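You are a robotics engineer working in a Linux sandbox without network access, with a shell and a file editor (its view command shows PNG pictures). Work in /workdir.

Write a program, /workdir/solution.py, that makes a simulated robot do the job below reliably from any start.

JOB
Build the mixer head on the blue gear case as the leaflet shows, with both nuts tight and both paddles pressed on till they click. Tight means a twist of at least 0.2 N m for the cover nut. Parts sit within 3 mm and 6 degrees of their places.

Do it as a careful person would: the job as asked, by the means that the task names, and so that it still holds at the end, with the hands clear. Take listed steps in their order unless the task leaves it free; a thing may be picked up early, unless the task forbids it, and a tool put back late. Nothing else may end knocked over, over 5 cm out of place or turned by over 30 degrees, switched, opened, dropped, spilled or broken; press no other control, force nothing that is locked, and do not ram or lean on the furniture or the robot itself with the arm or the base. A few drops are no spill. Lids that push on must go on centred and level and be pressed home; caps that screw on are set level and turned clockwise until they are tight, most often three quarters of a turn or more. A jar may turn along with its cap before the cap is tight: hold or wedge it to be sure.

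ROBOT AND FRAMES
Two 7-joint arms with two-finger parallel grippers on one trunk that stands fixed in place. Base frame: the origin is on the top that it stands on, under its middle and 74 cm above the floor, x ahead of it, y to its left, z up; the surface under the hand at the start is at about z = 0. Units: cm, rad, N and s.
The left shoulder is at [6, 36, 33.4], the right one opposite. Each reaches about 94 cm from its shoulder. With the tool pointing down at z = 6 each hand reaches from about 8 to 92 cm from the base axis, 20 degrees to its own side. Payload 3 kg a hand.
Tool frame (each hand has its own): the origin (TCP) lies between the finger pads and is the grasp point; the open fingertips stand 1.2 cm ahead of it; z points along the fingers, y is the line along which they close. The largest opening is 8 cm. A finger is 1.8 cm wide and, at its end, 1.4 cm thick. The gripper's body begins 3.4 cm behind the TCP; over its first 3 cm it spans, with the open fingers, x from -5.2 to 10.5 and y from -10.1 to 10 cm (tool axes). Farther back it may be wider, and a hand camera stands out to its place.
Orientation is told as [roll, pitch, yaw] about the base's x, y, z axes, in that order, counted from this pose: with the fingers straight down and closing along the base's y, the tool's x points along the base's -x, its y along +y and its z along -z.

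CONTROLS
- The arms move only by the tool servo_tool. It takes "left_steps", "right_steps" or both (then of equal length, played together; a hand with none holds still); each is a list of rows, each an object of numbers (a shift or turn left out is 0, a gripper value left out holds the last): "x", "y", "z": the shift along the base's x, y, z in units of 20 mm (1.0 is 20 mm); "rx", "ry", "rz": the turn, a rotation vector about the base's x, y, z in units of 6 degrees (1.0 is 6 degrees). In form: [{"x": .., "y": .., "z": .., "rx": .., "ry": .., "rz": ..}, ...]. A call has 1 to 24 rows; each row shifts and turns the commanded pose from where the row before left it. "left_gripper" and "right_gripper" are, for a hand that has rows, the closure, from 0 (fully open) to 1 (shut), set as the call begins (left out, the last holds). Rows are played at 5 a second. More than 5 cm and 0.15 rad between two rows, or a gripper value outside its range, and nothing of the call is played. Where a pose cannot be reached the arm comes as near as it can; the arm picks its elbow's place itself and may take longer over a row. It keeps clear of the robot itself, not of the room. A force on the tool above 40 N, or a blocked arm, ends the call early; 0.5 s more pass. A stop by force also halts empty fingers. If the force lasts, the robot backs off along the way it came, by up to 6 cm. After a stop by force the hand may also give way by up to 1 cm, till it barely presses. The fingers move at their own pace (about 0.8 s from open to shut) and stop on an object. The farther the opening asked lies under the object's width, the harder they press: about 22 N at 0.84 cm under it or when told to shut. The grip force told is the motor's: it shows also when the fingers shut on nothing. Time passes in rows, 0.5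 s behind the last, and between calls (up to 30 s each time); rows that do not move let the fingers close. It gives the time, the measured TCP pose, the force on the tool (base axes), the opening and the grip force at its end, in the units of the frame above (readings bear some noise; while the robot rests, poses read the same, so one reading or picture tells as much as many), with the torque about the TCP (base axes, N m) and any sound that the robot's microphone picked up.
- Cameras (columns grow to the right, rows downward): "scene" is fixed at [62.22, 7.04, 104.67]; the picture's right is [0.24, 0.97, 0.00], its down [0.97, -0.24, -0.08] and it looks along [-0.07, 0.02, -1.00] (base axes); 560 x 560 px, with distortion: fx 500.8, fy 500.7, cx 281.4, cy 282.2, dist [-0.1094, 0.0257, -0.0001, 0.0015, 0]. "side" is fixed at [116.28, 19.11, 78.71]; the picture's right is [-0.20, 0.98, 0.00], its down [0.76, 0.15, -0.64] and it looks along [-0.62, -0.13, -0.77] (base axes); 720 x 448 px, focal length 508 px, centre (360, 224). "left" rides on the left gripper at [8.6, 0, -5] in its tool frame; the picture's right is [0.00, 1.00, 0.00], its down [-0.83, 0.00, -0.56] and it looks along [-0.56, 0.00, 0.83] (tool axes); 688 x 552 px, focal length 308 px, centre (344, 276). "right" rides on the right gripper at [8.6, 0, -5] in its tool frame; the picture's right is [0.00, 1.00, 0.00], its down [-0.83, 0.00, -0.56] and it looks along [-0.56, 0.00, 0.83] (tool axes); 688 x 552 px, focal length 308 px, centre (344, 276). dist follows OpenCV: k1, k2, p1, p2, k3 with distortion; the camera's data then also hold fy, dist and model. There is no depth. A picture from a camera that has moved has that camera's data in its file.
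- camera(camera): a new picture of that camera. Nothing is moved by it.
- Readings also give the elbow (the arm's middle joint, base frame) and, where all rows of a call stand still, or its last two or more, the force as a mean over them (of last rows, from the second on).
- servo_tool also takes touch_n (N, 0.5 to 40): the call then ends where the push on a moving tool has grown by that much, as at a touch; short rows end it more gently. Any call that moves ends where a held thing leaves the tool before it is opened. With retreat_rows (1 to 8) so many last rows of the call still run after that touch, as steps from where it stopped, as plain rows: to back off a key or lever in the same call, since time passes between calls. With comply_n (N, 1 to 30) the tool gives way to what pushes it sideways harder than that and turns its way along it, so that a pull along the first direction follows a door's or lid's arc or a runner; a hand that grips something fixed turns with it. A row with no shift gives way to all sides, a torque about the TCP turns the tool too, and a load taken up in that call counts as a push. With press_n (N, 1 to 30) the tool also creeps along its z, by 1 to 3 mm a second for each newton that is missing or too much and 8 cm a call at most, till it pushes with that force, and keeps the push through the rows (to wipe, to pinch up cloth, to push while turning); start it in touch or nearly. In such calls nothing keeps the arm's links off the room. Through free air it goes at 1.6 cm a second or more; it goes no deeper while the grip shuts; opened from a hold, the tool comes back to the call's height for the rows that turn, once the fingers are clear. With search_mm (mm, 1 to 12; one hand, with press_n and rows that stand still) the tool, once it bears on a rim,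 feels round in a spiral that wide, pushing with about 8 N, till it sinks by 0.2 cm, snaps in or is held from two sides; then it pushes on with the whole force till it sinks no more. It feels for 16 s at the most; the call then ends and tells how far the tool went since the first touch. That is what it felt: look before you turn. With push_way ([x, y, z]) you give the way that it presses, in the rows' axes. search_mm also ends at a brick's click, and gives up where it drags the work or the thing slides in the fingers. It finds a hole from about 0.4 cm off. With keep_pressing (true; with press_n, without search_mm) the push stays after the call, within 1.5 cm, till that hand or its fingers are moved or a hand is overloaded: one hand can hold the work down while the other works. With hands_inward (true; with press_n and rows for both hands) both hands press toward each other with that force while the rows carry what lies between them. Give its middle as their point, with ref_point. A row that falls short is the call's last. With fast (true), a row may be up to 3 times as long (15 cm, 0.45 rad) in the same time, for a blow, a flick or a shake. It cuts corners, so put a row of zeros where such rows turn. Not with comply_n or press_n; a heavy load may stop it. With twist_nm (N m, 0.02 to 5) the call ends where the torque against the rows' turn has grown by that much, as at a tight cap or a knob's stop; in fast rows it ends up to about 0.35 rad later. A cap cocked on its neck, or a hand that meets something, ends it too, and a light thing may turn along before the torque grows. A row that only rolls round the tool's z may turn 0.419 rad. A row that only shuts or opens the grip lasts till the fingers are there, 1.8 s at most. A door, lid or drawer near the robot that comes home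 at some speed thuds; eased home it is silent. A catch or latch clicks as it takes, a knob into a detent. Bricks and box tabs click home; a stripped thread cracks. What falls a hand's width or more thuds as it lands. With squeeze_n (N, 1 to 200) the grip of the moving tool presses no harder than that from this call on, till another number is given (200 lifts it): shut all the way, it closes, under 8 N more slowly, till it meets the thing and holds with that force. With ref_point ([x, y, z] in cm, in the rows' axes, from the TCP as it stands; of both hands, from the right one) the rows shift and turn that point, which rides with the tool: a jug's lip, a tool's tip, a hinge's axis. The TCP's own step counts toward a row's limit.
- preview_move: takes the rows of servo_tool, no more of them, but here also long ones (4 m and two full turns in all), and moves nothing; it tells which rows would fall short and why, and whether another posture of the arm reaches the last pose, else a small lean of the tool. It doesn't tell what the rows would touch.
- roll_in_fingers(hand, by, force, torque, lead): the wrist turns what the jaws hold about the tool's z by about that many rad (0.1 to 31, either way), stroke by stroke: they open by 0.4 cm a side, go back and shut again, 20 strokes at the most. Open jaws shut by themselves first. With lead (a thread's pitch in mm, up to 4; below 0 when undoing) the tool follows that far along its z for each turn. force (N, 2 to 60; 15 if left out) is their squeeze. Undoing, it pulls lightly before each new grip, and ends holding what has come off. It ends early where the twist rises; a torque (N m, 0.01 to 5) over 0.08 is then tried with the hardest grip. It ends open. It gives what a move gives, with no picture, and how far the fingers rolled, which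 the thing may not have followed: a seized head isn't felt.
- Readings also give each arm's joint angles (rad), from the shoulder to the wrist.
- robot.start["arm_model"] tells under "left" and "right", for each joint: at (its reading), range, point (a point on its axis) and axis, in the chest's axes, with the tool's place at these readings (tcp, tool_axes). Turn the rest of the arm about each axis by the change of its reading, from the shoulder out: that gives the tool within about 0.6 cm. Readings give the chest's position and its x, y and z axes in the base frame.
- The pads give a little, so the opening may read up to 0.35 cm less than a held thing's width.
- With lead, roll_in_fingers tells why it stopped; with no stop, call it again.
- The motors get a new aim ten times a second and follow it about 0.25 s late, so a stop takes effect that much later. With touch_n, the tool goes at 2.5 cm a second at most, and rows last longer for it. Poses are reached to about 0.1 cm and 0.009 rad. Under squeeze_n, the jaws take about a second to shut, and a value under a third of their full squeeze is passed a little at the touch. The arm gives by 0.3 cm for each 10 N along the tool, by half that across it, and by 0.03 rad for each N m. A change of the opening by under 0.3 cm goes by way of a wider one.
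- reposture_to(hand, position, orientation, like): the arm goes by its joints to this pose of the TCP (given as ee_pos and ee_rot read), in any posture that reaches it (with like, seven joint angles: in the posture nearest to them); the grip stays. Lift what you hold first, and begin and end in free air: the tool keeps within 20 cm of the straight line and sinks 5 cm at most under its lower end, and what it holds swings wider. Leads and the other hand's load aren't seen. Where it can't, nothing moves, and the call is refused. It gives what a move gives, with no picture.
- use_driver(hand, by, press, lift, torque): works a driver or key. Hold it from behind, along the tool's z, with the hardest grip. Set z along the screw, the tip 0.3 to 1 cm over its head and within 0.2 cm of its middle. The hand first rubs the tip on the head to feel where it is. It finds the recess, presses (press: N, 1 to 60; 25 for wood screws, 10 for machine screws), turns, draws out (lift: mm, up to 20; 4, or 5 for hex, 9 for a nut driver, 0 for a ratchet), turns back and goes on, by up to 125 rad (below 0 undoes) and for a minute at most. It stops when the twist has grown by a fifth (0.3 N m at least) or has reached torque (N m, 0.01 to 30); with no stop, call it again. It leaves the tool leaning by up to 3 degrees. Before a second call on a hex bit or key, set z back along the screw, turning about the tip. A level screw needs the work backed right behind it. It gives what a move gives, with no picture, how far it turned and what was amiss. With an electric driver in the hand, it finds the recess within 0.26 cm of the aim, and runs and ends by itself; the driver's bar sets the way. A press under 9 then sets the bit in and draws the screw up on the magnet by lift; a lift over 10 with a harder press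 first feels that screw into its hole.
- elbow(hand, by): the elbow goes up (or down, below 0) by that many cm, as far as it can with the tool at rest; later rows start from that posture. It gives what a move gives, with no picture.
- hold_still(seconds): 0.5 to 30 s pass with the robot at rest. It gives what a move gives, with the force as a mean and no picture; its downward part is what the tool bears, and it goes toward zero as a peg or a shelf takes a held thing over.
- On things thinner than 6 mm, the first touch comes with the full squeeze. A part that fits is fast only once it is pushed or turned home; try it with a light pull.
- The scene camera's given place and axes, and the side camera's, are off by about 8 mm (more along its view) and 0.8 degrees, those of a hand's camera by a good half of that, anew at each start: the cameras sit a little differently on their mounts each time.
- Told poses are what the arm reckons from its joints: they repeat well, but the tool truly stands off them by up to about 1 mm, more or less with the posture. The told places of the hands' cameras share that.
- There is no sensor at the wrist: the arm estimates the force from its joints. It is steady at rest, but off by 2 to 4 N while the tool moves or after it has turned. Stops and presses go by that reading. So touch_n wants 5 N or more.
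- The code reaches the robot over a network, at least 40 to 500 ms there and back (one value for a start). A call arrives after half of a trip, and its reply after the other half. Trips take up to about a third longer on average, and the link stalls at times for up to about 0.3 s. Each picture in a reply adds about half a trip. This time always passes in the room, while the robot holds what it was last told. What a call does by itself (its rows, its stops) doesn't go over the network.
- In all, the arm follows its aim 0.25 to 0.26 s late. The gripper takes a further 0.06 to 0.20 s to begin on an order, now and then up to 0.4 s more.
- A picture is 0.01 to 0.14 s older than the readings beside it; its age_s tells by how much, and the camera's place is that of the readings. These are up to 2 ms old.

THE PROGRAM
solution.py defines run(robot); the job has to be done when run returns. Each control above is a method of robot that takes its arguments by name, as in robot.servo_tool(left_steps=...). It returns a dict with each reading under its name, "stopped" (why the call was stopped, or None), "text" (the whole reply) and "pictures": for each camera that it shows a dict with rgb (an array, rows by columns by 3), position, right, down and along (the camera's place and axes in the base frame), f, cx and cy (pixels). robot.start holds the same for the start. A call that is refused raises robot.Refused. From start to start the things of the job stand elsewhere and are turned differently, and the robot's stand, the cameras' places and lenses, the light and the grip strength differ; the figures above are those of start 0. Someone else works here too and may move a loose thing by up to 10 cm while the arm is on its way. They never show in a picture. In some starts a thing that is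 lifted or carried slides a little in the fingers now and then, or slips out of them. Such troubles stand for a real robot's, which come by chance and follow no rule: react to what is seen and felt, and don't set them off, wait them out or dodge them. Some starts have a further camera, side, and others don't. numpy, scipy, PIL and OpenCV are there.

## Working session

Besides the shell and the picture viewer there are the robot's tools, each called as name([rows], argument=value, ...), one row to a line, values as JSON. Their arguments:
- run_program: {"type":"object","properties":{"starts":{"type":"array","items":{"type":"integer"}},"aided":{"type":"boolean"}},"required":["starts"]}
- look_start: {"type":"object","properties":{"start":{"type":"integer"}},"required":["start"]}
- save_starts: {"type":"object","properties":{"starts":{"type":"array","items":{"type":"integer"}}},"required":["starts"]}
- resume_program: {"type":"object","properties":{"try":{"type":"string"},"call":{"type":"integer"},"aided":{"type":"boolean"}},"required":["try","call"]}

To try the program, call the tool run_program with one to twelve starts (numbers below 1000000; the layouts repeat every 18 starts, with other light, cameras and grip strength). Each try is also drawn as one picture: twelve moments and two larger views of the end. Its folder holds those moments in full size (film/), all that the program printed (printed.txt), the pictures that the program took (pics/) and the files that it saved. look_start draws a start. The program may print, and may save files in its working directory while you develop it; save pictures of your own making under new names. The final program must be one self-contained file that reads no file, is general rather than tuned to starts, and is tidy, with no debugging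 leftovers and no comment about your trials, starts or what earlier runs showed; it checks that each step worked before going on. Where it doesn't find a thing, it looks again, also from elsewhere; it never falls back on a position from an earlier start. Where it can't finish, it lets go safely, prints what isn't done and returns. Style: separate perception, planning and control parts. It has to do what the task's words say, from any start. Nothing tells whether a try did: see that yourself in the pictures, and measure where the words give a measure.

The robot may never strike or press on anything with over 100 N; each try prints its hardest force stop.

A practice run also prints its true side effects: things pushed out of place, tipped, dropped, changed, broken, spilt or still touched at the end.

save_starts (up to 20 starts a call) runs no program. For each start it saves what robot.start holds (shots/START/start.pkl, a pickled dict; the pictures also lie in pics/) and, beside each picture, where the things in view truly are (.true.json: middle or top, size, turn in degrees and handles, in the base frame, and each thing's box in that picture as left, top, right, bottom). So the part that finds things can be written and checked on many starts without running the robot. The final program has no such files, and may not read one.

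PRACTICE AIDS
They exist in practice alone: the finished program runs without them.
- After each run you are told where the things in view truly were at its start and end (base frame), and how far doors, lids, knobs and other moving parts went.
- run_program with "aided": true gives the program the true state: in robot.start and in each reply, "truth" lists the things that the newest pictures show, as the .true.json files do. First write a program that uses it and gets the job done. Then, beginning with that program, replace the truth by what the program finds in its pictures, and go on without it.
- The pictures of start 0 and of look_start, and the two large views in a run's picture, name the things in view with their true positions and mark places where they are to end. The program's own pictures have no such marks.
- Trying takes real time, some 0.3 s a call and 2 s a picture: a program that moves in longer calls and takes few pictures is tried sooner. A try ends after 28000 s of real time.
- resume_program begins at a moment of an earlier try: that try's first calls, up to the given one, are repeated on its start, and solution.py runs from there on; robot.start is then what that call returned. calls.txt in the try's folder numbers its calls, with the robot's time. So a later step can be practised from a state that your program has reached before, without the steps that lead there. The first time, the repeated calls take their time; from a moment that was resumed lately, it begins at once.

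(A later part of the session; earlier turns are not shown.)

View /workdir/start0/pics/000_scene.png

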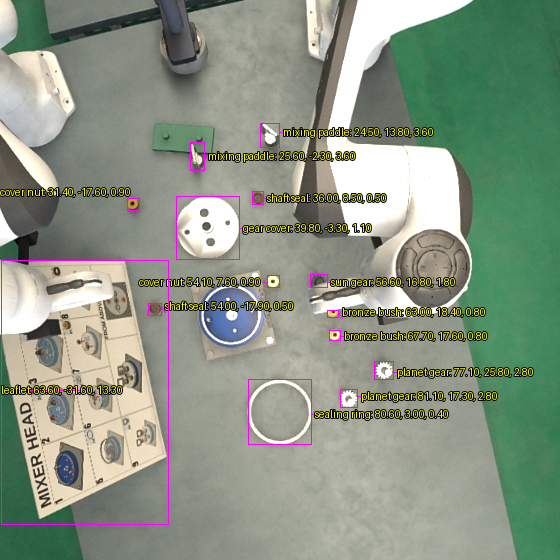

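run_program(starts=[0,7,9,11], aided=true)

```text
start 0: the program ran to its end; ended at 822 s after 485 calls; force stops 0; side effects: none; picture: runs/010_start0/film.png
truly, at the start (base frame, cm): sun gear middle [56.6, 16.8, 1.8], turned 18.0 degrees; bronze bush middle [63.0, 18.4, 0.8], turned -138.0 degrees; planet gear middle [77.1, 25.8, 2.8], turned -145.0 degrees; shaft seal middle [36.0, 8.5, 0.5], turned -81.0 degrees; bronze bush middle [67.7, 17.6, 0.8], turned 46.0 degrees; planet gear middle [81.1, 17.3, 2.8], turned 110.0 degrees; shaft seal middle [54.0, -17.9, 0.5], turned -88.0 degrees; sealing ring middle [80.6, 3.0, 0.4], turned -19.0 degrees; gear cover middle [39.8, -3.3, 1.1], turned 180.0 degrees; cover nut middle [54.1, 7.6, 0.9], turned -131.0 degrees; mixing paddle middle [24.5, 13.8, 3.6], turned -143.0 degrees; cover nut middle [31.4, -17.6, 0.9], turned 167.0 degrees; mixing paddle middle [25.6, -2.3, 3.6], turned -2.0 degrees; leaflet middle [63.6, -31.6, 13.3], turned 180.0 degrees
truly, at the end (base frame, cm): sun gear middle [59.0, -2.0, 5.1], turned 0.0 degrees; bronze bush middle [62.2, -2.0, 3.8], turned -127.0 degrees; planet gear middle [55.8, -2.0, 6.1], turned -102.0 degrees; shaft seal middle [62.2, -2.0, 6.3], turned -82.0 degrees; bronze bush middle [55.8, -2.0, 3.8], turned 12.0 degrees; planet gear middle [62.2, -2.0, 6.1], turned 33.0 degrees; shaft seal middle [55.8, -2.0, 6.3], turned -21.0 degrees; sealing ring middle [59.0, -1.9, 4.6], turned -28.0 degrees; gear cover middle [59.1, -2.1, 6.1], turned 180.0 degrees; cover nut middle [59.0, -6.4, 6.7], turned -142.0 degrees; mixing paddle middle [55.8, -2.0, 10.8], turned -169.0 degrees; cover nut middle [59.0, 2.4, 6.7], turned 127.0 degrees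; mixing paddle middle [62.2, -2.0, 10.8], turned 11.0 degrees
32 738s case [0.03 0.01 0.  ] 0.79 lag [0.01 0.02 0.06]
#433 739s hover lag [ 0.08 -0.   -0.02] [-0. -0. -0.]
   #434 STOP stopped in row 7 (left hand): the force on the tool changed by as much as was asked; the commanded pose now lies on the row's line, as far along as the tool got []
#434 742s lower 2.71 [ 0.04 -0.06] [-0.9 -0.1  0.3]
#435 746s wriggle 2.4 [0.03 0.01] [-0.7 -1.2  1.2]
   #436 STOP stopped in row 18 (left hand): the force on the tool changed by as much as was asked; the commanded pose now lies on the row's line, as far along as the tool got []
#436 750s lower 0.03 [ 0.01 -0.04] [-0.2  2.  -0.4]
#439 754s released [-0.38  0.05 -0.08]
#440 754s FITTED shaft seal True [-0.   -0.   -0.05] [ 0. -0.  0.] 0.44
#440 754s PLAN mixing paddle [25.7  -2.21  3.61] left yaw -0.02 lean 0.00 cost 0.0 None
#443 758s seen mixing paddle [25.63 -2.24  0.  ] moved [-0.06 -0.03  0.  ] score 0.79
#445 759s seen mixing paddle [25.63 -2.26  0.  ] moved [-0.   -0.02  0.  ] score 0.75
#447 764s grip 0.56 22.3 off (array([ 0.  ,  0.01, -0.02]), array([-0.,  0.,  0.]))
#448 764s held [0.   0.   6.88] [0.   0.03 6.88] 0.67
#452 771s hold [ 0.01 -0.07 -0.  ] 0.72 [-0.02 -0.03  0.09] [-0.01  0.06  0.  ] 0.7
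#452 771s case [-0. -0. -0.] 0.45 lag [ 0.04  0.03 -0.02]
#453 772s hover lag [ 0.02 -0.05 -0.01] [ 0.01 -0.   -0.  ]
   #454 STOP None ['heard: snap']
#454 776s lower -0.01 [ 0.05 -0.04] [-1.5 -0.6  3.8]
#455 777s lower -0.01 [ 0.05 -0.05] [-0.2 -0.4  4.2]
#458 780s released [-0.17  0.06 -0.04]
#459 780s FITTED mixing paddle True [-0.   -0.    0.02] [ 0.   -0.    0.01] 0.77
#459 780s PLAN mixing paddle [24.57 13.87  3.61] right yaw 0.65 lean 0.00 cost 0.7 None
#466 794s seen mixing paddle [24.58 13.82  0.  ] moved [ 0.01 -0.04  0.  ] score 0.78
#468 796s seen mixing paddle [24.6  13.85  0.  ] moved [0.02 0.02 0.  ] score 0.77
#470 800s grip 0.56 21.9 off (array([-0.  , -0.05,  0.  ]), array([ 0.  , -0.01, -0.  ]))
#471 800s held [0.01 0.   6.9 ] [-0.04  0.04  6.9 ] 0.68
#475 807s hold [-0.01  0.01 -0.  ] 0.68 [-0.06  0.07  0.06] [-0.01  0.06  0.02] 0.67
#475 807s case [0.01 0.01 0.  ] 0.76 lag [-0.01 -0.01  0.04]
#476 809s hover lag [-0.06  0.04 -0.01] [ 0. -0. -0.]
   #477 STOP None ['heard: snap']
#477 812s lower 0.01 [0.03 0.06] [ 0.9 -1.   2. ]
#478 813s lower 0.0 [0.04 0.07] [ 0.5 -0.3  5.2]
#481 817s released [-0.01 -0.21 -0.09]
#482 817s FITTED mixing paddle True [ 0.   -0.    0.04] [0.01 0.   0.  ] 0.73
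calls 485 pics 118 clock 821.9 real 1132 in calls 1080

start 7: the program ran to its end; ended at 731 s after 460 calls; force stops 1, the hardest at 40 N; side effects: none; picture: runs/010_start7/film.png
truly, at the start (base frame, cm): sun gear middle [48.4, -14.4, 1.8], turned -168.0 degrees; bronze bush middle [34.4, 8.7, 0.8], turned 21.0 degrees; planet gear middle [44.0, -25.4, 2.8], turned -43.0 degrees; shaft seal middle [68.1, -22.0, 0.5], turned 55.0 degrees; bronze bush middle [42.1, 14.9, 0.8], turned 66.0 degrees; planet gear middle [32.1, -4.9, 2.8], turned 11.0 degrees; shaft seal middle [60.7, -15.7, 0.5], turned 8.0 degrees; sealing ring middle [17.6, 11.0, 0.4], turned -48.0 degrees; gear cover middle [68.4, 11.1, 1.1], turned 128.0 degrees; cover nut middle [52.8, -8.8, 0.9], turned -168.0 degrees; mixing paddle middle [55.0, -15.9, 3.6], turned -116.0 degrees; cover nut middle [68.0, -1.8, 0.9], turned -32.0 degrees; mixing paddle middle [77.9, -15.5, 3.6], turned -29.0 degrees; leaflet middle [54.9, 33.4, 13.3], turned 0.0 degrees
truly, at the end (base frame, cm): sun gear middle [51.0, 2.0, 5.1], turned 180.0 degrees; bronze bush middle [54.2, 2.0, 3.8], turned -45.0 degrees; planet gear middle [47.8, 2.0, 6.1], turned -56.0 degrees; shaft seal middle [54.2, 1.9, 6.3], turned 11.0 degrees; bronze bush middle [47.8, 2.0, 3.8], turned -14.0 degrees; planet gear middle [54.2, 1.9, 6.1], turned -11.0 degrees; shaft seal middle [47.9, 2.0, 6.3], turned 31.0 degrees; sealing ring middle [51.0, 2.0, 4.6], turned -92.0 degrees; gear cover middle [51.1, 1.9, 6.1], turned 180.0 degrees; cover nut middle [51.0, -2.4, 6.7], turned 147.0 degrees; mixing paddle middle [54.2, 1.9, 10.8], turned -169.0 degrees; cover nut middle [51.0, 6.4, 6.7], turned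 6.0 degrees; mixing paddle middle [47.8, 2.0, 10.8], turned 10.0 degrees
ff (array([0.02, 0.01, 0.05]), array([-0., -0., -0.]))
#405 648s held [0.02 0.   1.42] [0.01 0.06 1.42] 0.68
#409 654s hold [-0.06  0.01 -0.  ] 0.59 [-0.2 -0.   0.1] [-0.   -0.02  0.  ] 0.61
#409 654s case [0.01 0.01 0.  ] 0.28 lag [-0.02  0.01  0.03]
#410 655s hover lag [ 0.01 -0.04  0.05] [0. 0. 0.]
   #411 STOP stopped in row 7 (right hand): the force on the tool changed by as much as was asked; the commanded pose now lies on the row's line, as far along as the tool got []
#411 657s lower 2.72 [-0.    0.09] [-0.7  0.7 -0.3]
#412 662s wriggle 2.48 [-0.01  0.08] [-0.1  0.4  0. ]
#413 666s lower -0.02 [-0.04  0.03] [-1.4  1.2  1.7]
#416 669s released [ 0.14 -0.03  0.05]
#417 669s FITTED shaft seal True [ 0.   -0.    0.02] [ 0.  0. -0.] 0.18
#417 669s PLAN mixing paddle [ 55.16 -15.81   3.61] right yaw 1.12 lean 0.00 cost 0.0 None
#420 674s seen mixing paddle [ 55.09 -15.69   0.  ] moved [-0.08  0.13  0.  ] score 0.67
#422 675s seen mixing paddle [ 55.09 -15.74   0.  ] moved [ 0.01 -0.05  0.  ] score 0.62
#424 679s grip 0.54 44.9 off (array([0.05, 0.07, 0.01]), array([ 0.,  0., -0.]))
#425 679s held [0.09 0.   6.91] [ 0.02 -0.    6.91] 0.63
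#429 686s hold [0.05 0.08 0.  ] 0.61 [ 0.01  0.08 -0.03] [-0.01 -0.05  0.03] 0.71
#429 686s case [0. 0. 0.] 0.2 lag [0.05 0.04 0.01]
#430 687s hover lag [0.04 0.07 0.04] [-0. -0. -0.]
   #431 STOP None ['heard: snap']
#431 691s lower 0.1 [0.09 0.12] [-0.5  2.4  3.2]
#432 692s lower 0.09 [0.09 0.11] [0.3 0.9 5.9]
#435 695s released [ 0.11  0.04 -0.01]
#436 695s FITTED mixing paddle True [-0.    0.01 -0.03] [-0.01 -0.   -0.  ] 0.66
#436 695s PLAN mixing paddle [ 78.04 -15.32   3.61] right yaw -3.64 lean 0.00 cost 0.7 None
#439 700s seen mixing paddle [ 78.01 -15.37   0.  ] moved [-0.03 -0.05  0.  ] score 0.72
#441 702s seen mixing paddle [ 78.02 -15.31   0.  ] moved [0.01 0.06 0.  ] score 0.66
#443 706s grip 0.54 44.9 off (array([-0.05,  0.  ,  0.06]), array([0., 0., 0.]))
#444 706s held [0.05 0.   6.96] [ 0.02 -0.02  6.96] 0.6
#449 714s hold [ 0.   -0.01 -0.  ] 0.65 [ 0.09 -0.   -0.17] [-0.01 -0.04  0.  ] 0.65
#449 714s case [ 0.  0. -0.] 0.19 lag [-0.05  0.02  0.05]
#450 716s hover lag [-0.04  0.05  0.07] [0. 0. 0.]
   #451 STOP None ['heard: snap']
#451 719s lower -0.01 [-0.08  0.09] [-2.3  0.8  3. ]
#452 720s lower -0.01 [-0.05  0.04] [-2.3 -0.2  3.6]
#455 723s released [-0.26 -0.03 -0.35]
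#456 723s FITTED mixing paddle True [-0.   0.   0.3] [-0.   -0.    0.06] 0.3
calls 460 pics 114 clock 731.3 real 1035 in calls 967

start 9: the program ran to its end; ended at 793 s after 452 calls; force stops 0; side effects: none; picture: runs/010_start9/film.png
truly, at the start (base frame, cm): sun gear middle [40.5, 15.8, 1.8], turned 47.0 degrees; bronze bush middle [35.1, -6.4, 0.8], turned 144.0 degrees; planet gear middle [36.0, -0.6, 2.8], turned -93.0 degrees; shaft seal middle [50.6, 13.5, 0.5], turned -145.0 degrees; bronze bush middle [20.7, -11.9, 0.8], turned 86.0 degrees; planet gear middle [35.5, -13.3, 2.8], turned 72.0 degrees; shaft seal middle [57.3, -10.4, 0.5], turned 118.0 degrees; sealing ring middle [16.7, 11.5, 0.4], turned 90.0 degrees; gear cover middle [68.5, 4.3, 1.1], turned -178.0 degrees; cover nut middle [76.7, -14.4, 0.9], turned 102.0 degrees; mixing paddle middle [86.4, 22.1, 3.6], turned 29.0 degrees; cover nut middle [48.4, -11.5, 0.9], turned -105.0 degrees; mixing paddle middle [65.1, -6.7, 3.6], turned -179.0 degrees; leaflet middle [47.7, 32.3, 13.3], turned -2.0 degrees; paddle holder middle [84.3, 13.0, 1.2], turned -35.0 degrees
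truly, at the end (base frame, cm): sun gear middle [51.0, 2.0, 5.1], turned -1.0 degrees; bronze bush middle [54.2, 2.0, 3.8], turned 80.0 degrees; planet gear middle [54.2, 2.0, 6.1], turned -79.0 degrees; shaft seal middle [54.2, 2.0, 6.3], turned -99.0 degrees; bronze bush middle [47.8, 2.0, 3.8], turned 75.0 degrees; planet gear middle [47.8, 2.0, 6.1], turned 102.0 degrees; shaft seal middle [47.8, 2.0, 6.3], turned -174.0 degrees; sealing ring middle [51.0, 2.0, 4.6], turned 66.0 degrees; gear cover middle [51.0, 2.0, 6.1], turned 180.0 degrees; cover nut middle [51.0, 6.4, 6.7], turned 110.0 degrees; mixing paddle middle [47.8, 2.0, 10.8], turned 9.0 degrees; cover nut middle [51.0, -2.4, 6.7], turned -120.0 degrees; mixing paddle middle [65.1, -6.7, 3.6], turned -179.0 degrees; leaflet middle [47.7, 32.3, 13.3], turned -2.0 degrees; paddle holder middle [84.3, 13.0, 1.2], turned -35.0 degrees
20.1 off (array([-0., -0.,  0.]), array([ 0., -0., -0.]))
#405 723s held [0.   0.   1.37] [ 0.03 -0.08  1.37] 0.66
#409 729s hold [ 0.01 -0.08 -0.  ] 0.73 [ 0.   -0.08 -0.01] [ 0.   -0.01  0.  ] 0.74
#409 729s case [ 0. -0.  0.] 0.32 lag [-0.04  0.01 -0.04]
#410 731s hover lag [0.04 0.02 0.04] [-0.  0.  0.]
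#411 736s lower -0.03 [0.03 0.02] [-1.  -3.2 -0.3]
#414 740s released [ 0.52  0.07 -0.11]
#415 740s FITTED shaft seal True [ 0.    0.01 -0.08] [-0.  0. -0.] 0.75
#415 740s PLAN mixing paddle [86.45 21.92  3.61] left yaw 0.51 lean -0.26 cost 1.8 0
#418 745s seen mixing paddle [86.44 21.95  0.  ] moved [-0.01  0.03  0.  ] score 0.71
#420 747s seen mixing paddle [86.49 21.97  0.  ] moved [0.04 0.02 0.  ] score 0.71
#422 751s grip 0.56 20.1 off (array([-0.  ,  0.  ,  0.13]), array([ 0., -0., -0.]))
#423 751s held [1.74 0.   7.01] [ 1.74 -0.07  7.01] 0.48
#428 762s hold [-0.09 -0.04  0.  ] 0.57 [-0.15  0.02  0.  ] [-0.01 -0.02 -0.02] 0.69
   #430 STOP stopped in row 6 (left hand): the force on the tool changed by as much as was asked; the commanded pose now lies on the row's line, as far along as the tool got []
#433 769s PLAN mixing paddle [31.04  1.87  3.61] left yaw -0.52 lean 0.00 cost 0.0 None
#436 771s seen mixing paddle [30.97  1.88  0.  ] moved [-0.07  0.01  0.  ] score 0.74
#438 772s seen mixing paddle [30.95  1.88  0.  ] moved [-0.02 -0.    0.  ] score 0.74
#440 776s grip 0.56 20.0 off (array([-0.03, -0.03,  0.04]), array([ 0.,  0., -0.]))
#441 776s held [-0.02  0.    6.94] [-0.06 -0.05  6.94] 0.58
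#445 783s hold [ 0.08 -0.03  0.  ] 0.59 [ 0.09 -0.01 -0.01] [-0.01 -0.    0.01] 0.6
#445 783s case [ 0.   -0.02  0.  ] 0.8 lag [-0.02 -0.01 -0.01]
#446 785s hover lag [-0.01 -0.04  0.04] [ 0.  0. -0.]
   #447 STOP None ['heard: snap']
#447 788s lower 0.02 [ 0.07 -0.02] [ 2.5 -0.2  1.6]
#448 789s lower 0.02 [ 0.07 -0.03] [0.6 0.3 5.4]
#451 793s released [ 0.07 -0.09 -0.05]
#452 793s FITTED mixing paddle True [-0.   -0.   -0.03] [ 0.   -0.   -0.03] 0.7
Traceback (most recent call last):
  File "solution.py", line 1971, in run
    try: _run(robot)
         ~~~~^^^^^^^
  File "solution.py", line 1947, in run
    assembler.fill(kind, place)
    ~~~~~~~~~~~~~~^^^^^^^^^^^^^
  File "solution.py", line 1917, in fill
    plan = self.plan(kind, seat)
  File "solution.py", line 1808, in plan
    raise Setback(f"no way was found to take a {kind.name}")
<run_path>.Setback: no way was found to take a mixing paddle

calls 452 pics 108 clock 793.0 real 1038 in calls 976

start 11: the program ran to its end; ended at 1028 s after 510 calls; force stops 0; side effects: none; picture: runs/010_start11/film.png
truly, at the start (base frame, cm): sun gear middle [24.1, -12.1, 1.8], turned 80.0 degrees; bronze bush middle [39.6, -8.9, 0.8], turned -61.0 degrees; planet gear middle [9.2, -3.2, 2.8], turned -73.0 degrees; shaft seal middle [38.1, 4.3, 0.5], turned -55.0 degrees; bronze bush middle [7.5, -9.1, 0.8], turned 150.0 degrees; planet gear middle [33.4, -14.6, 2.8], turned -150.0 degrees; shaft seal middle [55.6, -16.5, 0.5], turned -98.0 degrees; sealing ring middle [24.3, 12.4, 0.4], turned -80.0 degrees; gear cover middle [69.5, 10.2, 1.1], turned -150.0 degrees; cover nut middle [55.8, 18.2, 0.9], turned -2.0 degrees; mixing paddle middle [67.8, -13.1, 3.6], turned 41.0 degrees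; cover nut middle [82.6, -11.6, 0.9], turned -67.0 degrees; mixing paddle middle [82.3, 11.4, 3.6], turned -120.0 degrees; leaflet middle [59.9, 33.3, 13.3], turned -1.0 degrees
truly, at the end (base frame, cm): sun gear middle [51.0, 2.0, 5.1], turned 90.0 degrees; bronze bush middle [54.2, 2.0, 3.8], turned -60.0 degrees; planet gear middle [47.8, 2.0, 6.1], turned -57.0 degrees; shaft seal middle [47.8, 2.0, 6.3], turned -21.0 degrees; bronze bush middle [47.8, 2.0, 3.8], turned 127.0 degrees; planet gear middle [54.2, 2.0, 6.1], turned -168.0 degrees; shaft seal middle [54.2, 2.0, 6.3], turned -132.0 degrees; sealing ring middle [51.0, 2.0, 4.6], turned -137.0 degrees; gear cover middle [51.0, 2.0, 6.1], turned 180.0 degrees; cover nut middle [51.0, 6.4, 6.7], turned -13.0 degrees; mixing paddle middle [54.2, 2.0, 10.8], turned 11.0 degrees; cover nut middle [51.0, -2.4, 6.7], turned -131.0 degrees; mixing paddle middle [47.8, 2.0, 10.8], turned -169.0 degrees
 -0.09  0.  ] 0.83 lag [-0.   -0.03 -0.02]
#458 927s hover lag [ 0.02 -0.01  0.04] [ 0. -0.  0.]
   #459 STOP stopped in row 8 (right hand): the force on the tool changed by as much as was asked; the commanded pose now lies on the row's line, as far along as the tool got []
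#459 929s lower 2.7 [ 0.09 -0.01] [-0.1 -0.1 -2. ]
#460 934s wriggle 2.43 [-0.01  0.01] [ 1.5 -0.7 -0.5]
   #461 STOP stopped in row 17 (right hand): the force on the tool changed by as much as was asked; the commanded pose now lies on the row's line, as far along as the tool got []
#461 938s lower -0.05 [ 0.08 -0.01] [-1.  -0.7  1.1]
#464 943s released [-0.1  -0.33  0.25]
#465 943s FITTED shaft seal True [ 0.    0.01 -0.04] [-0.  0. -0.] 0.55
#465 943s PLAN mixing paddle [ 67.72 -13.12   3.61] right yaw 0.71 lean 0.00 cost 0.0 None
#468 948s seen mixing paddle [ 67.67 -13.15   0.  ] moved [-0.05 -0.03  0.  ] score 0.67
#470 950s seen mixing paddle [ 67.68 -13.13   0.  ] moved [0.   0.02 0.  ] score 0.66
#472 956s grip 0.54 33.8 off (array([-0.03,  0.01,  0.03]), array([-0.  , -0.01,  0.  ]))
#473 956s held [0.   0.   6.93] [-0.    0.09  6.93] 0.58
#477 963s hold [ 0.02 -0.03  0.  ] 0.62 [-0.01 -0.07 -0.01] [ 0.01 -0.01 -0.01] 0.69
#477 963s case [0. 0. 0.] 0.14 lag [ 0.01 -0.03 -0.02]
#478 965s hover lag [-0.    0.01  0.07] [-0.  0. -0.]
   #479 STOP None ['heard: snap']
#479 969s lower -0.0 [0.04 0.07] [0.5 0.6 1.3]
#480 970s lower -0.0 [0.04 0.05] [ 0.7 -0.1  4.6]
#483 975s released [ 0.14 -0.14 -0.23]
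#484 975s FITTED mixing paddle True [ 0.   -0.01  0.1 ] [ 0.01  0.   -0.  ] 0.49
#484 975s PLAN mixing paddle [82.13 11.48  3.61] left yaw 1.03 lean 0.00 cost 4.6 None
#491 992s seen mixing paddle [82.18 11.45  0.  ] moved [ 0.05 -0.02  0.  ] score 0.62
#493 994s seen mixing paddle [82.12 11.44  0.  ] moved [-0.06 -0.01  0.  ] score 0.65
#495 1000s grip 0.54 34.1 off (array([ 0.04, -0.01,  0.03]), array([-0.,  0., -0.]))
#496 1000s held [-0.    0.    6.93] [-0.03  0.12  6.93] 0.57
#500 1009s hold [ 0.06 -0.05  0.  ] 0.53 [ 0.09 -0.13  0.11] [0.02 0.12 0.  ] 0.55
#500 1009s case [-0.02 -0.02 -0.  ] 0.77 lag [ 0.07 -0.03 -0.02]
#501 1012s hover lag [ 0.08 -0.09 -0.08] [ 0. -0.  0.]
   #502 STOP None ['heard: snap']
#502 1015s lower 0.01 [ 0.09 -0.02] [0.6 0.3 2.7]
#503 1016s lower 0.01 [ 0.12 -0.05] [-1.3 -0.1  4.7]
#506 1021s released [ 0.06 -0.03 -0.35]
#507 1021s FITTED mixing paddle True [ 0.   -0.    0.11] [0.01 0.   0.01] 0.6
calls 510 pics 121 clock 1027.7 real 1275 in calls 1184
```

```bash
cd /workdir && sed -e 's/stopped in row \([0-9]*\) (\(left\|right\) hand): the force on the tool changed by as much as was asked; the commanded pose now lies on the row.s line, as far along as the tool got/touch r\1/' runs/010_start0/printed.txt | cut -c1-220 | head -230
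```

```text
#87 130s PLAN bronze bush [63.03 18.35  0.76] left yaw 6.09 lean 0.00 cost 4.7 None
#93 144s seen bronze bush [63.03 18.33  0.  ] moved [ 0.01 -0.02  0.  ] score 0.87
#95 146s seen bronze bush [63.05 18.34  0.  ] moved [0.02 0.01 0.  ] score 0.78
#97 150s grip 1.33 21.9 off (array([ 0.01,  0.01, -0.02]), array([ 0., -0., -0.]))
#98 150s held [0.01 0.   1.63] [0.01 0.01 1.63] 0.7
#102 156s hold [ 0.02 -0.04  0.  ] 0.77 [-0.01 -0.05  0.04] [0.   0.03 0.  ] 0.79
#102 156s case [-0.04 -0.05  0.01] 0.74 lag [0.01 0.01 0.01]
#103 158s hover lag [-0.04  0.05 -0.08] [-0. -0. -0.]
#104 161s lower -0.01 [0.03 0.01] [ 0.3 -2.3  0.4]
#107 165s released [ 0.09 -0.01 -0.07]
#108 165s FITTED bronze bush True [ 0.    0.01 -0.01] [-0.  0.  0.] 0.77
#108 165s PLAN bronze bush [67.81 17.64  0.76] left yaw 0.59 lean 0.00 cost 3.9 None
#111 168s seen bronze bush [67.8  17.61  0.  ] moved [-0.01 -0.03  0.  ] score 0.83
#113 170s seen bronze bush [67.78 17.61  0.  ] moved [-0.01 -0.    0.  ] score 0.77
#115 174s grip 1.33 22.3 off (array([0.03, 0.01, 0.06]), array([ 0., -0., -0.]))
#116 174s held [0.03 0.   1.71] [ 0.01 -0.1   1.71] 0.74
#120 180s hold [0.   0.09 0.  ] 0.75 [-0.03  0.09  0.04] [-0.    0.02 -0.  ] 0.79
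#120 180s case [ 0.01 -0.02  0.01] 0.72 lag [-0.   -0.02  0.07]
#121 182s hover lag [-0.02  0.07  0.03] [0.01 0.   0.  ]
#122 185s lower -0.01 [-0.02 -0.02] [-0.1  0.2  4.3]
#125 189s released [ 0.19  0.15 -0.15]
#126 189s FITTED bronze bush True [ 0. -0.  0.] [0. 0. 0.] 0.69
#126 189s PLAN sun gear [56.74 16.83  1.85] left yaw 0.59 lean 0.00 cost 0.4 None
#129 192s seen sun gear [56.66 16.79  0.  ] moved [-0.08 -0.05  0.  ] score 0.7
#131 194s seen sun gear [56.63 16.77  0.  ] moved [-0.03 -0.02  0.  ] score 0.69
#133 198s grip 1.77 22.0 off (array([0.02, 0.03, 0.02]), array([-0.,  0.,  0.]))
#134 198s held [0.03 0.   2.72] [ 0.   -0.12  2.72] 0.61
#138 204s hold [ 0.   -0.03  0.  ] 0.62 [-0.   -0.03  0.  ] [-0.  0. -0.] 0.62
#138 204s case [ 0.02 -0.04  0.01] 0.71 lag [ 0.04  0.   -0.02]
#139 206s hover lag [0.04 0.06 0.02] [ 0. -0. -0.]
   #141 STOP touch r6 []
#141 209s lower 1.43 [ 0.01 -0.  ] [ 1.5 -0.5  0. ]
#142 214s wriggle 1.42 [ 0.04 -0.03] [-3.   2.5  5.2]
   #143 STOP touch r3 []
#143 215s lower 1.42 [ 0.02 -0.04] [0.7 1.2 0.2]
   #145 STOP touch r6 []
#145 219s lower 1.38 [-0.02 -0.1 ] [-0.4  1.   2.4]
#146 223s wriggle 1.37 [ 0.03 -0.07] [-1.7  3.8  7.4]
   #147 STOP touch r3 []
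#147 225s lower 1.37 [ 0.03 -0.07] [-1.   0.6 -0.5]
#149 230s lower -0.01 [-0.05 -0.09] [-3.1 -2.4  1.2]
#152 233s released [-0.06 -0.07 -0.07]
#153 233s FITTED sun gear True [-0.    0.01 -0.06] [-0.   -0.    0.04] 0.43
#153 233s PLAN planet gear [81.26 17.37  2.75] left yaw 1.37 lean 0.00 cost 0.4 None
#156 237s seen planet gear [81.23 17.32  0.  ] moved [-0.02 -0.05  0.  ] score 0.68
#158 239s seen planet gear [81.23 17.29  0.  ] moved [-0.   -0.02  0.  ] score 0.71
#160 244s grip 1.56 21.8 off (array([0.02, 0.01, 0.14]), array([-0., -0.,  0.]))
#161 244s held [0.   0.   3.54] [-0.02 -0.09  3.54] 0.33
#165 249s hold [-0.07  0.02  0.  ] 0.71 [-0.07  0.02 -0.02] [-0.   -0.01 -0.06] 0.72
#165 249s case [-0.03 -0.06 -0.01] 0.82 lag [ 0.05 -0.03  0.09]
#166 251s hover lag [ 0.01 -0.02 -0.04] [ 0. -0.  0.]
#167 254s lower 0.0 [ 0.02 -0.03] [-0.7  0.5  0.8]
#170 258s released [ 0.03 -0.06 -0.24]
#171 258s FITTED planet gear True [0.   0.01 0.07] [-0. -0. -0.] 0.31
#171 258s PLAN planet gear [77.26 25.86  2.75] left yaw 5.50 lean 0.00 cost 1.0 None
#174 263s seen planet gear [77.22 25.8   0.  ] moved [-0.05 -0.06  0.  ] score 0.69
#176 265s seen planet gear [77.21 25.83  0.  ] moved [-0.    0.03  0.  ] score 0.71
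#178 270s grip 1.56 22.2 off (array([ 0.04, -0.  , -0.03]), array([-0., -0., -0.]))
#179 270s held [0.04 0.   3.37] [0.03 0.07 3.37] 0.68
#183 277s hold [-0.01 -0.12  0.  ] 0.72 [-0.03 -0.12  0.01] [ 0. -0.  0.] 0.72
#183 277s case [-0.01 -0.06 -0.01] 0.77 lag [ 0.03  0.   -0.01]
#184 279s hover lag [ 0.03 -0.07 -0.03] [-0. -0.  0.]
#185 282s lower 0.02 [ 0.05 -0.04] [-0.5  0.7  2.3]
#188 286s released [-0.01 -0.01 -0.19]
#189 286s FITTED planet gear True [0.   0.   0.09] [ 0. -0.  0.] 0.64
#189 286s PLAN sealing ring [80.79  2.96  0.4 ] left yaw 0.59 lean 0.00 cost 5.6 None
#192 291s seen sealing ring [80.74  2.94  0.  ] moved [-0.05 -0.02  0.  ] score 0.71
#194 293s seen sealing ring [80.72  2.92  0.  ] moved [-0.02 -0.02  0.  ] score 0.65
#196 296s grip 0.54 22.3 off (array([ 0.05,  0.02, -0.09]), array([-0., -0., -0.]))
#197 296s held [ 0.04 -6.29  1.38] [-0.   -6.4   1.39] 0.68
#198 298s SETBACK there is no room to put the sealing ring down
#209 308s PLAN sealing ring [80.86  3.02  0.4 ] left yaw 0.59 lean 0.00 cost 5.6 None
#212 312s seen sealing ring [80.82  2.97  0.  ] moved [-0.04 -0.05  0.  ] score 0.71
#214 314s seen sealing ring [80.8   2.95  0.  ] moved [-0.02 -0.02  0.  ] score 0.65
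#216 317s grip 0.54 22.7 off (array([ 0.01,  0.03, -0.01]), array([-0., -0.,  0.]))
#217 317s held [ 0.05 -6.28  1.45] [-0.04 -6.38  1.47] 0.61
#221 324s hold [-0.09  0.03  0.01] 0.65 [-0.13  0.02  0.06] [-0. -0. -0.] 0.67
#221 324s case [ 0.02 -0.04 -0.02] 0.71 lag [-0.02  0.03  0.  ]
#222 326s hover lag [0.01 0.04 0.02] [ 0. -0.  0.]
#223 328s lower -0.06 [0.04 0.03] [0.1 1.5 3.3]
#226 331s released [-0.07  0.08 -0.12]
#227 331s FITTED sealing ring True [0.01 0.02 0.01] [0. 0. 0.] 0.77
#227 331s PLAN gear cover [39.98 -3.16  1.12] left yaw 0.39 lean 0.00 cost 2.4 None
#230 335s seen gear cover [39.93 -3.25  0.  ] moved [-0.05 -0.09  0.  ] score 0.79
#232 336s seen gear cover [39.92 -3.27  0.  ] moved [-0.01 -0.02  0.  ] score 0.77
#234 340s grip 2.75 22.1 off (array([0.03, 0.  , 0.02]), array([-0.,  0.,  0.]))
#235 340s held [0.01 0.   2.22] [-0.   -0.07  2.22] 0.71
#239 347s hold [ 0.07 -0.    0.  ] 0.61 [0.06 0.01 0.04] [-0.  0. -0.] 0.72
#239 347s case [0.01 0.02 0.  ] 0.66 lag [ 0.04  0.01 -0.01]
#240 348s hover lag [-0.06 -0.04  0.02] [ 0. -0.  0.]
#242 356s lower -0.05 [-0.05 -0.05] [ 0.6  0.  -1.3]
#245 359s released [ 0.02  0.01 -0.17]
#246 359s FITTED gear cover True [ 0.   -0.02 -0.04] [0.01 0.   0.  ] 0.79
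#246 359s PLAN cover nut [ 31.47 -17.51   0.9 ] left yaw 5.30 lean 0.00 cost 0.4 None
#249 364s seen cover nut [ 31.48 -17.61   0.  ] moved [ 0.   -0.09  0.  ] score 0.72
#251 366s seen cover nut [ 31.48 -17.57   0.  ] moved [0.   0.04 0.  ] score 0.55
#253 370s grip 2.28 21.9 off (array([-0.05, -0.02,  0.  ]), array([-0., -0., -0.]))
#254 370s held [0.  0.  1.9] [-0.05  0.03  1.9 ] 0.39
#258 377s hold [0.01 0.05 0.  ] 0.47 [-0.18  0.04  0.08] [ 0.   -0.02  0.  ] 0.53
#258 377s case [-0.   -0.02  0.  ] 0.71 lag [-0.06  0.02 -0.04]
#259 379s hover lag [-0.06 -0.13 -0.03] [-0. -0. -0.]
   #260 STOP touch r6 []
#260 381s lower -0.01 [-0.06 -0.08] [-1.9 -0.9  1.7]
#261 384s   turn 2.42 moment -0.06 0.14 [-4.6  4.2  0.1] 2.28
#264 388s nut 0.652 seen [ 0.02 -0.02  6.7 ] 0.46 lag [-0.   -0.08  0.05] -0.41
#266 395s   turn 4.9 moment -0.33 0.43 [-9.7  5.8 -1.2] 2.24
#269 399s nut 0.572 seen [ 0.02 -0.01  5.94] 0.44 lag [ 0.03 -0.02  0.04] -0.02
#271 407s   turn 4.9 moment -0.07 0.6 [-8.   4.2 -4.1] 2.24
#274 412s nut 0.497 seen [-0.01  0.    4.94] 0.44 lag [ 0.01  0.01 -0.03] -0.05
#276 419s   turn 4.9 moment -0.08 0.52 [-8.   4.9 -6.9] 2.24
#279 424s nut 0.396 seen [-0.01  0.    3.67] 0.44 lag [ 0.01  0.02 -0.17] 0.08
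#281 431s   turn 4.9 moment 0.07 0.38 [-4.4 -3.  -5.6] 2.24
#284 436s nut 0.269 seen [ 0.   -0.01  2.86] 0.43 lag [ 0.11  0.02 -0.01] -0.06
#286 443s   turn 4.9 moment -0.05 0.55 [-7.5  1.8 -3.9] 2.28
#289 447s nut 0.188 seen [-0.01  0.    1.5 ] 0.44 lag [-0.03 -0.04 -0.17] 0.04
#291 453s   turn 4.51 moment 0.13 0.39 [-12.9   0.7  -4.9] 2.24
#292 455s   turn 0.39 moment 0.39 0.0 [-6.6  2.8  2.6] 2.24
#295 460s nut 0.052 seen [-0.    0.    0.99] 0.44 lag [ 0.03 -0.06 -0.03] -0.49
#297 464s   turn 1.98 moment -0.47 0.3 [-8.   3.4 -3.3] 2.24
#298 467s   turn 1.0 moment 0.3 0.22 [-6.2 -3.3 -0.4] 2.24
#299 469s   turn 1.0 moment 0.22 0.03 [-7.4  2.3 -2.4] 2.24
#300 472s   turn 0.92 moment 0.03 -0.05 [-5.  -1.3  1.9] 2.24
#303 477s nut 0.002 seen [-0.04  0.01  0.1 ] 0.43 lag [-0.01  0.01  0.09] -0.58
#305 481s   turn 1.0 moment -0.58 0.12 [-2.   0.3 -4.4] 2.24
#306 485s   turn 1.0 moment 0.12 0.18 [-6.  -4.3 -1.7] 2.28
#307 489s   turn 1.0 moment 0.18 0.25 [-6.4  2.1 -1.6] 2.24
#308 492s   turn 1.0 moment 0.25 0.08 [-1.1  1.3 -0.9] 2.23
#309 496s   turn 0.9 moment 0.08 0.12 [ 1.2 -2.5 -0.6] 2.24
#312 500s nut -0.088 seen [-0.02  0.   -0.3 ] 0.41 lag [ 0.04 -0.03  0.07] -0.37
#314 505s   turn 1.0 moment -0.4 0.17 [-3.7  4.  -2.6] 2.24
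#315 509s   turn 1.0 moment 0.17 0.2 [-3.6 -2.2 -0.5] 2.28
#316 512s   turn 1.0 moment 0.2 0.19 [-5.   0.  -1.7] 2.24
#317 515s   turn 1.0 moment 0.19 0.05 [-3.8  1.  -0.8] 2.24
#318 518s   turn 0.9 moment 0.05 0.12 [-0.7 -1.7  1.3] 2.24
#321 523s nut -0.127 seen [-0.01  0.   -0.42] 0.42 lag [0.01 0.03 0.05] -0.5
#323 528s   turn 1.0 moment -0.46 0.27 [-3.   1.2 -0.1] 2.24
#324 532s   turn 1.0 moment 0.27 0.22 [-2.5 -2.6 -2.7] 2.28
#325 535s   turn 1.0 moment 0.22 0.18 [-7.3 -0.7 -3.6] 2.24
#326 538s   turn 1.0 moment 0.18 0.05 [-1.9  1.5  1.3] 2.24
#327 541s   turn 0.9 moment 0.05 0.06 [-2.8 -2.5  3.1] 2.24
#330 546s nut -0.139 seen [ 0.   -0.01 -0.54] 0.41 lag [ 0.04 -0.03  0.14] -0.53
   #332 STOP stopped in row 10 (left hand): the torque grew by the amount asked; the commanded pose is now the measured one []
#332 551s   turn 1.0 moment -0.5 0.2 [ 0.6  1.4 -1.6] 2.23
#333 552s   still [-0.31 -0.16  0.25]
#336 555s released [-0.05 -0.15  0.11]
#337 555s FITTED cover nut True [-0.    0.   -0.06] [-0. -0.  0.] 0.52
#337 555s PLAN cover nut [54.26  7.65  0.9 ] left yaw 4.91 lean 0.00 cost 4.1 None
#340 560s seen cover nut [54.21  7.62  0.  ] moved [-0.05 -0.03  0.  ] score 0.74
#342 562s seen cover nut [54.2   7.68  0.  ] moved [-0.01  0.05  0.  ] score 0.53
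#344 566s grip 2.26 22.2 off (array([0.03, 0.01, 0.01]), array([ 0., -0.,  0.]))
#345 566s held [-0.01  0.    1.91] [-0.03  0.04  1.91] 0.39
#349 571s hold [-0.02  0.05 -0.  ] 0.45 [-0.26  0.04  0.1 ] [-0.   -0.03 -0.  ] 0.5
#349 571s case [ 0.01 -0.03 -0.  ] 0.49 lag [ 0.04 -0.   -0.01]
#350 573s hover lag [-0.    0.   -0.02] [ 0.  0. -0.]
   #351 STOP touch r6 []
#351 575s lower 0.02 [-0.04 -0.01] [ 0.7 -0.4  1. ]
#352 578s   turn 2.53 moment -0.13 0.19 [-0.5 -1.4  0.1] 2.24
#355 583s nut 0.65 seen [ 0.01 -0.    6.71] 0.44 lag [ 0.06 -0.01  0.05] -0.39
#357 591s   turn 4.9 moment -0.29 0.4 [-9.7  1.3 -2.4] 2.23
#360 596s nut 0.574 seen [-0.   -0.    5.52] 0.43 lag [0.08 0.03 0.06] -0.06
#362 604s   turn 4.9 moment -0.08 0.36 [-9.7  2.3 -2.1] 2.23
#365 609s nut 0.455 seen [ 0.03 -0.02  4.66] 0.45 lag [ 0.05  0.07 -0.12] 0.01
#367 617s   turn 4.9 moment 0.02 0.44 [-9.3  3.  -1.9] 2.24
#370 622s nut 0.369 seen [ 0.02 -0.01  3.74] 0.44 lag [ 0.08  0.06 -0.13] -0.02
#372 630s   turn 4.9 moment -0.03 0.42 [-10.7   3.   -2.9] 2.28
#375 635s nut 0.277 seen [ 0.04 -0.03  2.35] 0.42 lag [ 0.04  0.05 -0.04] 0.0
#377 643s   turn 4.9 moment 0.05 0.34 [-10.4   4.4  -1.5] 2.24
#380 648s nut 0.137 seen [ 0.02 -0.01  1.62] 0.46 lag [ 0.09  0.02 -0.08] 0.0
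#382 654s   turn 4.9 moment 0.03 0.44 [-9.3  4.1 -5.8] 2.23
#385 659s nut 0.065 seen [ 0.01 -0.01  0.79] 0.47 lag [ 0.04  0.01 -0.03] 0.04
#387 663s   turn 1.0 moment 0.02 0.09 [-5.6  2.7 -0.5] 2.23
#388 666s   turn 1.0 moment 0.09 0.14 [-3.7  0.3 -1.3] 2.23
#389 669s   turn 1.0 moment 0.14 0.15 [-5.3 -1.3 -2.3] 2.23
#390 672s   turn 1.0 moment 0.15 0.0 [-5.4 -1.6  0. ] 2.23
#391 675s   turn 0.9 moment 0.0 0.06 [-6.  -0.2  1.2] 2.23
#394 680s nut -0.018 seen [ 0.01 -0.01 -0.23] 0.44 lag [ 0.06 -0.03  0.04] -0.38
#396 684s   turn 1.0 moment -0.38 0.11 [-1.6 -0.1 -1.4] 2.26
   #397 STOP stopped in row 10 (left hand): the torque grew by the amount asked; the commanded pose is now the measured one []
#397 687s   turn 1.0 moment 0.11 0.12 [-3.5  0.1 -0.9] 2.26
#398 688s   still [-0.08 -0.32  0.12]
#401 692s released [-0.33 -0.43  0.12]
#402 692s FITTED cover nut True [-0.   -0.   -0.03] [ 0. -0. -0.] 0.56
#402 692s PLAN shaft seal [36.09  8.58  0.45] left yaw 0.00 lean 0.00 cost 5.1 None
#405 698s seen shaft seal [36.1   8.49  0.  ] moved [ 0.01 -0.09  0.  ] score 0.87
#407 700s seen shaft seal [36.07  8.49  0.  ] moved [-0.02 -0.01  0.  ] score 0.82
#409 703s grip 2.41 21.7 off (array([-0.05, -0.06,  0.01]), array([-0., -0., -0.]))
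#410 703s held [-0.05  0.    1.38] [-0.07 -0.04  1.38] 0.66
#414 710s hold [0.02 0.01 0.  ] 0.76 [0.   0.01 0.  ] [-0.   -0.02 -0.  ] 0.76
#414 710s case [ 0. -0.  0.] 0.25 lag [-0.01 -0.05 -0.01]
#415 712s hover lag [-0.02 -0.05  0.07] [ 0.  0. -0.]
#416 717s lower 0.01 [-0.01 -0.02] [1.  0.6 0.9]
#419 721s released [-0.02  0.23 -0.01]
#420 721s FITTED shaft seal True [-0.   -0.01 -0.09] [0. 0. 0.] 0.78
#420 721s PLAN shaft seal [ 54.16 -17.78   0.45] left yaw 4.91 lean 0.00 cost 9.0 None
#423 725s seen shaft seal [ 54.08 -17.8    0.  ] moved [-0.08 -0.02  0.  ] score 0.85
#425 727s seen shaft seal [ 54.09 -17.75   0.  ] moved [0.01 0.05 0.  ] score 0.77
#427 731s grip 2.4 21.5 off (array([-0.02, -0.02,  0.08]), array([0., 0., 0.]))
#428 731s held [0.01 0.   1.45] [-0.01  0.14  1.45] 0.67
#432 738s hold [-0.07 -0.13 -0.  ] 0.67 [ 0.19 -0.08 -0.17] [0.   0.02 0.  ] 0.52
#432 738s case [0.03 0.01 0.  ] 0.79 lag [0.01 0.02 0.06]
#433 739s hover lag [ 0.08 -0.   -0.02] [-0. -0. -0.]
   #434 STOP touch r7 []
#434 742s lower 2.71 [ 0.04 -0.06] [-0.9 -0.1  0.3]
#435 746s wriggle 2.4 [0.03 0.01] [-0.7 -1.2  1.2]
   #436 STOP touch r18 []
#436 750s lower 0.03 [ 0.01 -0.04] [-0.2  2.  -0.4]
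#439 754s released [-0.38  0.05 -0.08]
#440 754s FITTED shaft seal True [-0.   -0.   -0.05] [ 0. -0.  0.] 0.44
#440 754s PLAN mixing paddle [25.7  -2.21  3.61] left yaw -0.02 lean 0.00 cost 0.0 None
#443 758s seen mixing paddle [25.63 -2.24  0.  ] moved [-0.06 -0.03  0.  ] score 0.79
#445 759s seen mixing paddle [25.63 -2.26  0.  ] moved [-0.   -0.02  0.  ] score 0.75
#447 764s grip 0.56 22.3 off (array([ 0.  ,  0.01, -0.02]), array([-0.,  0.,  0.]))
#448 764s held [0.   0.   6.88] [0.   0.03 6.88] 0.67
#452 771s hold [ 0.01 -0.07 -0.  ] 0.72 [-0.02 -0.03  0.09] [-0.01  0.06  0.  ] 0.7
#452 771s case [-0. -0. -0.] 0.45 lag [ 0.04  0.03 -0.02]
#453 772s hover lag [ 0.02 -0.05 -0.01] [ 0.01 -0.   -0.  ]
   #454 STOP None ['heard: snap']
#454 776s lower -0.01 [ 0.05 -0.04] [-1.5 -0.6  3.8]
#455 777s lower -0.01 [ 0.05 -0.05] [-0.2 -0.4  4.2]
#458 780s released [-0.17  0.06 -0.04]
#459 780s FITTED mixing paddle True [-0.   -0.    0.02] [ 0.   -0.    0.01] 0.77
#459 780s PLAN mixing paddle [24.57 13.87  3.61] right yaw 0.65 lean 0.00 cost 0.7 None
#466 794s seen mixing paddle [24.58 13.82  0.  ] moved [ 0.01 -0.04  0.  ] score 0.78
#468 796s seen mixing paddle [24.6  13.85  0.  ] moved [0.02 0.02 0.  ] score 0.77
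#470 800s grip 0.56 21.9 off (array([-0.  , -0.05,  0.  ]), array([ 0.  , -0.01, -0.  ]))
#471 800s held [0.01 0.   6.9 ] [-0.04  0.04  6.9 ] 0.68
#475 807s hold [-0.01  0.01 -0.  ] 0.68 [-0.06  0.07  0.06] [-0.01  0.06  0.02] 0.67
#475 807s case [0.01 0.01 0.  ] 0.76 lag [-0.01 -0.01  0.04]
#476 809s hover lag [-0.06  0.04 -0.01] [ 0. -0. -0.]
   #477 STOP None ['heard: snap']
```

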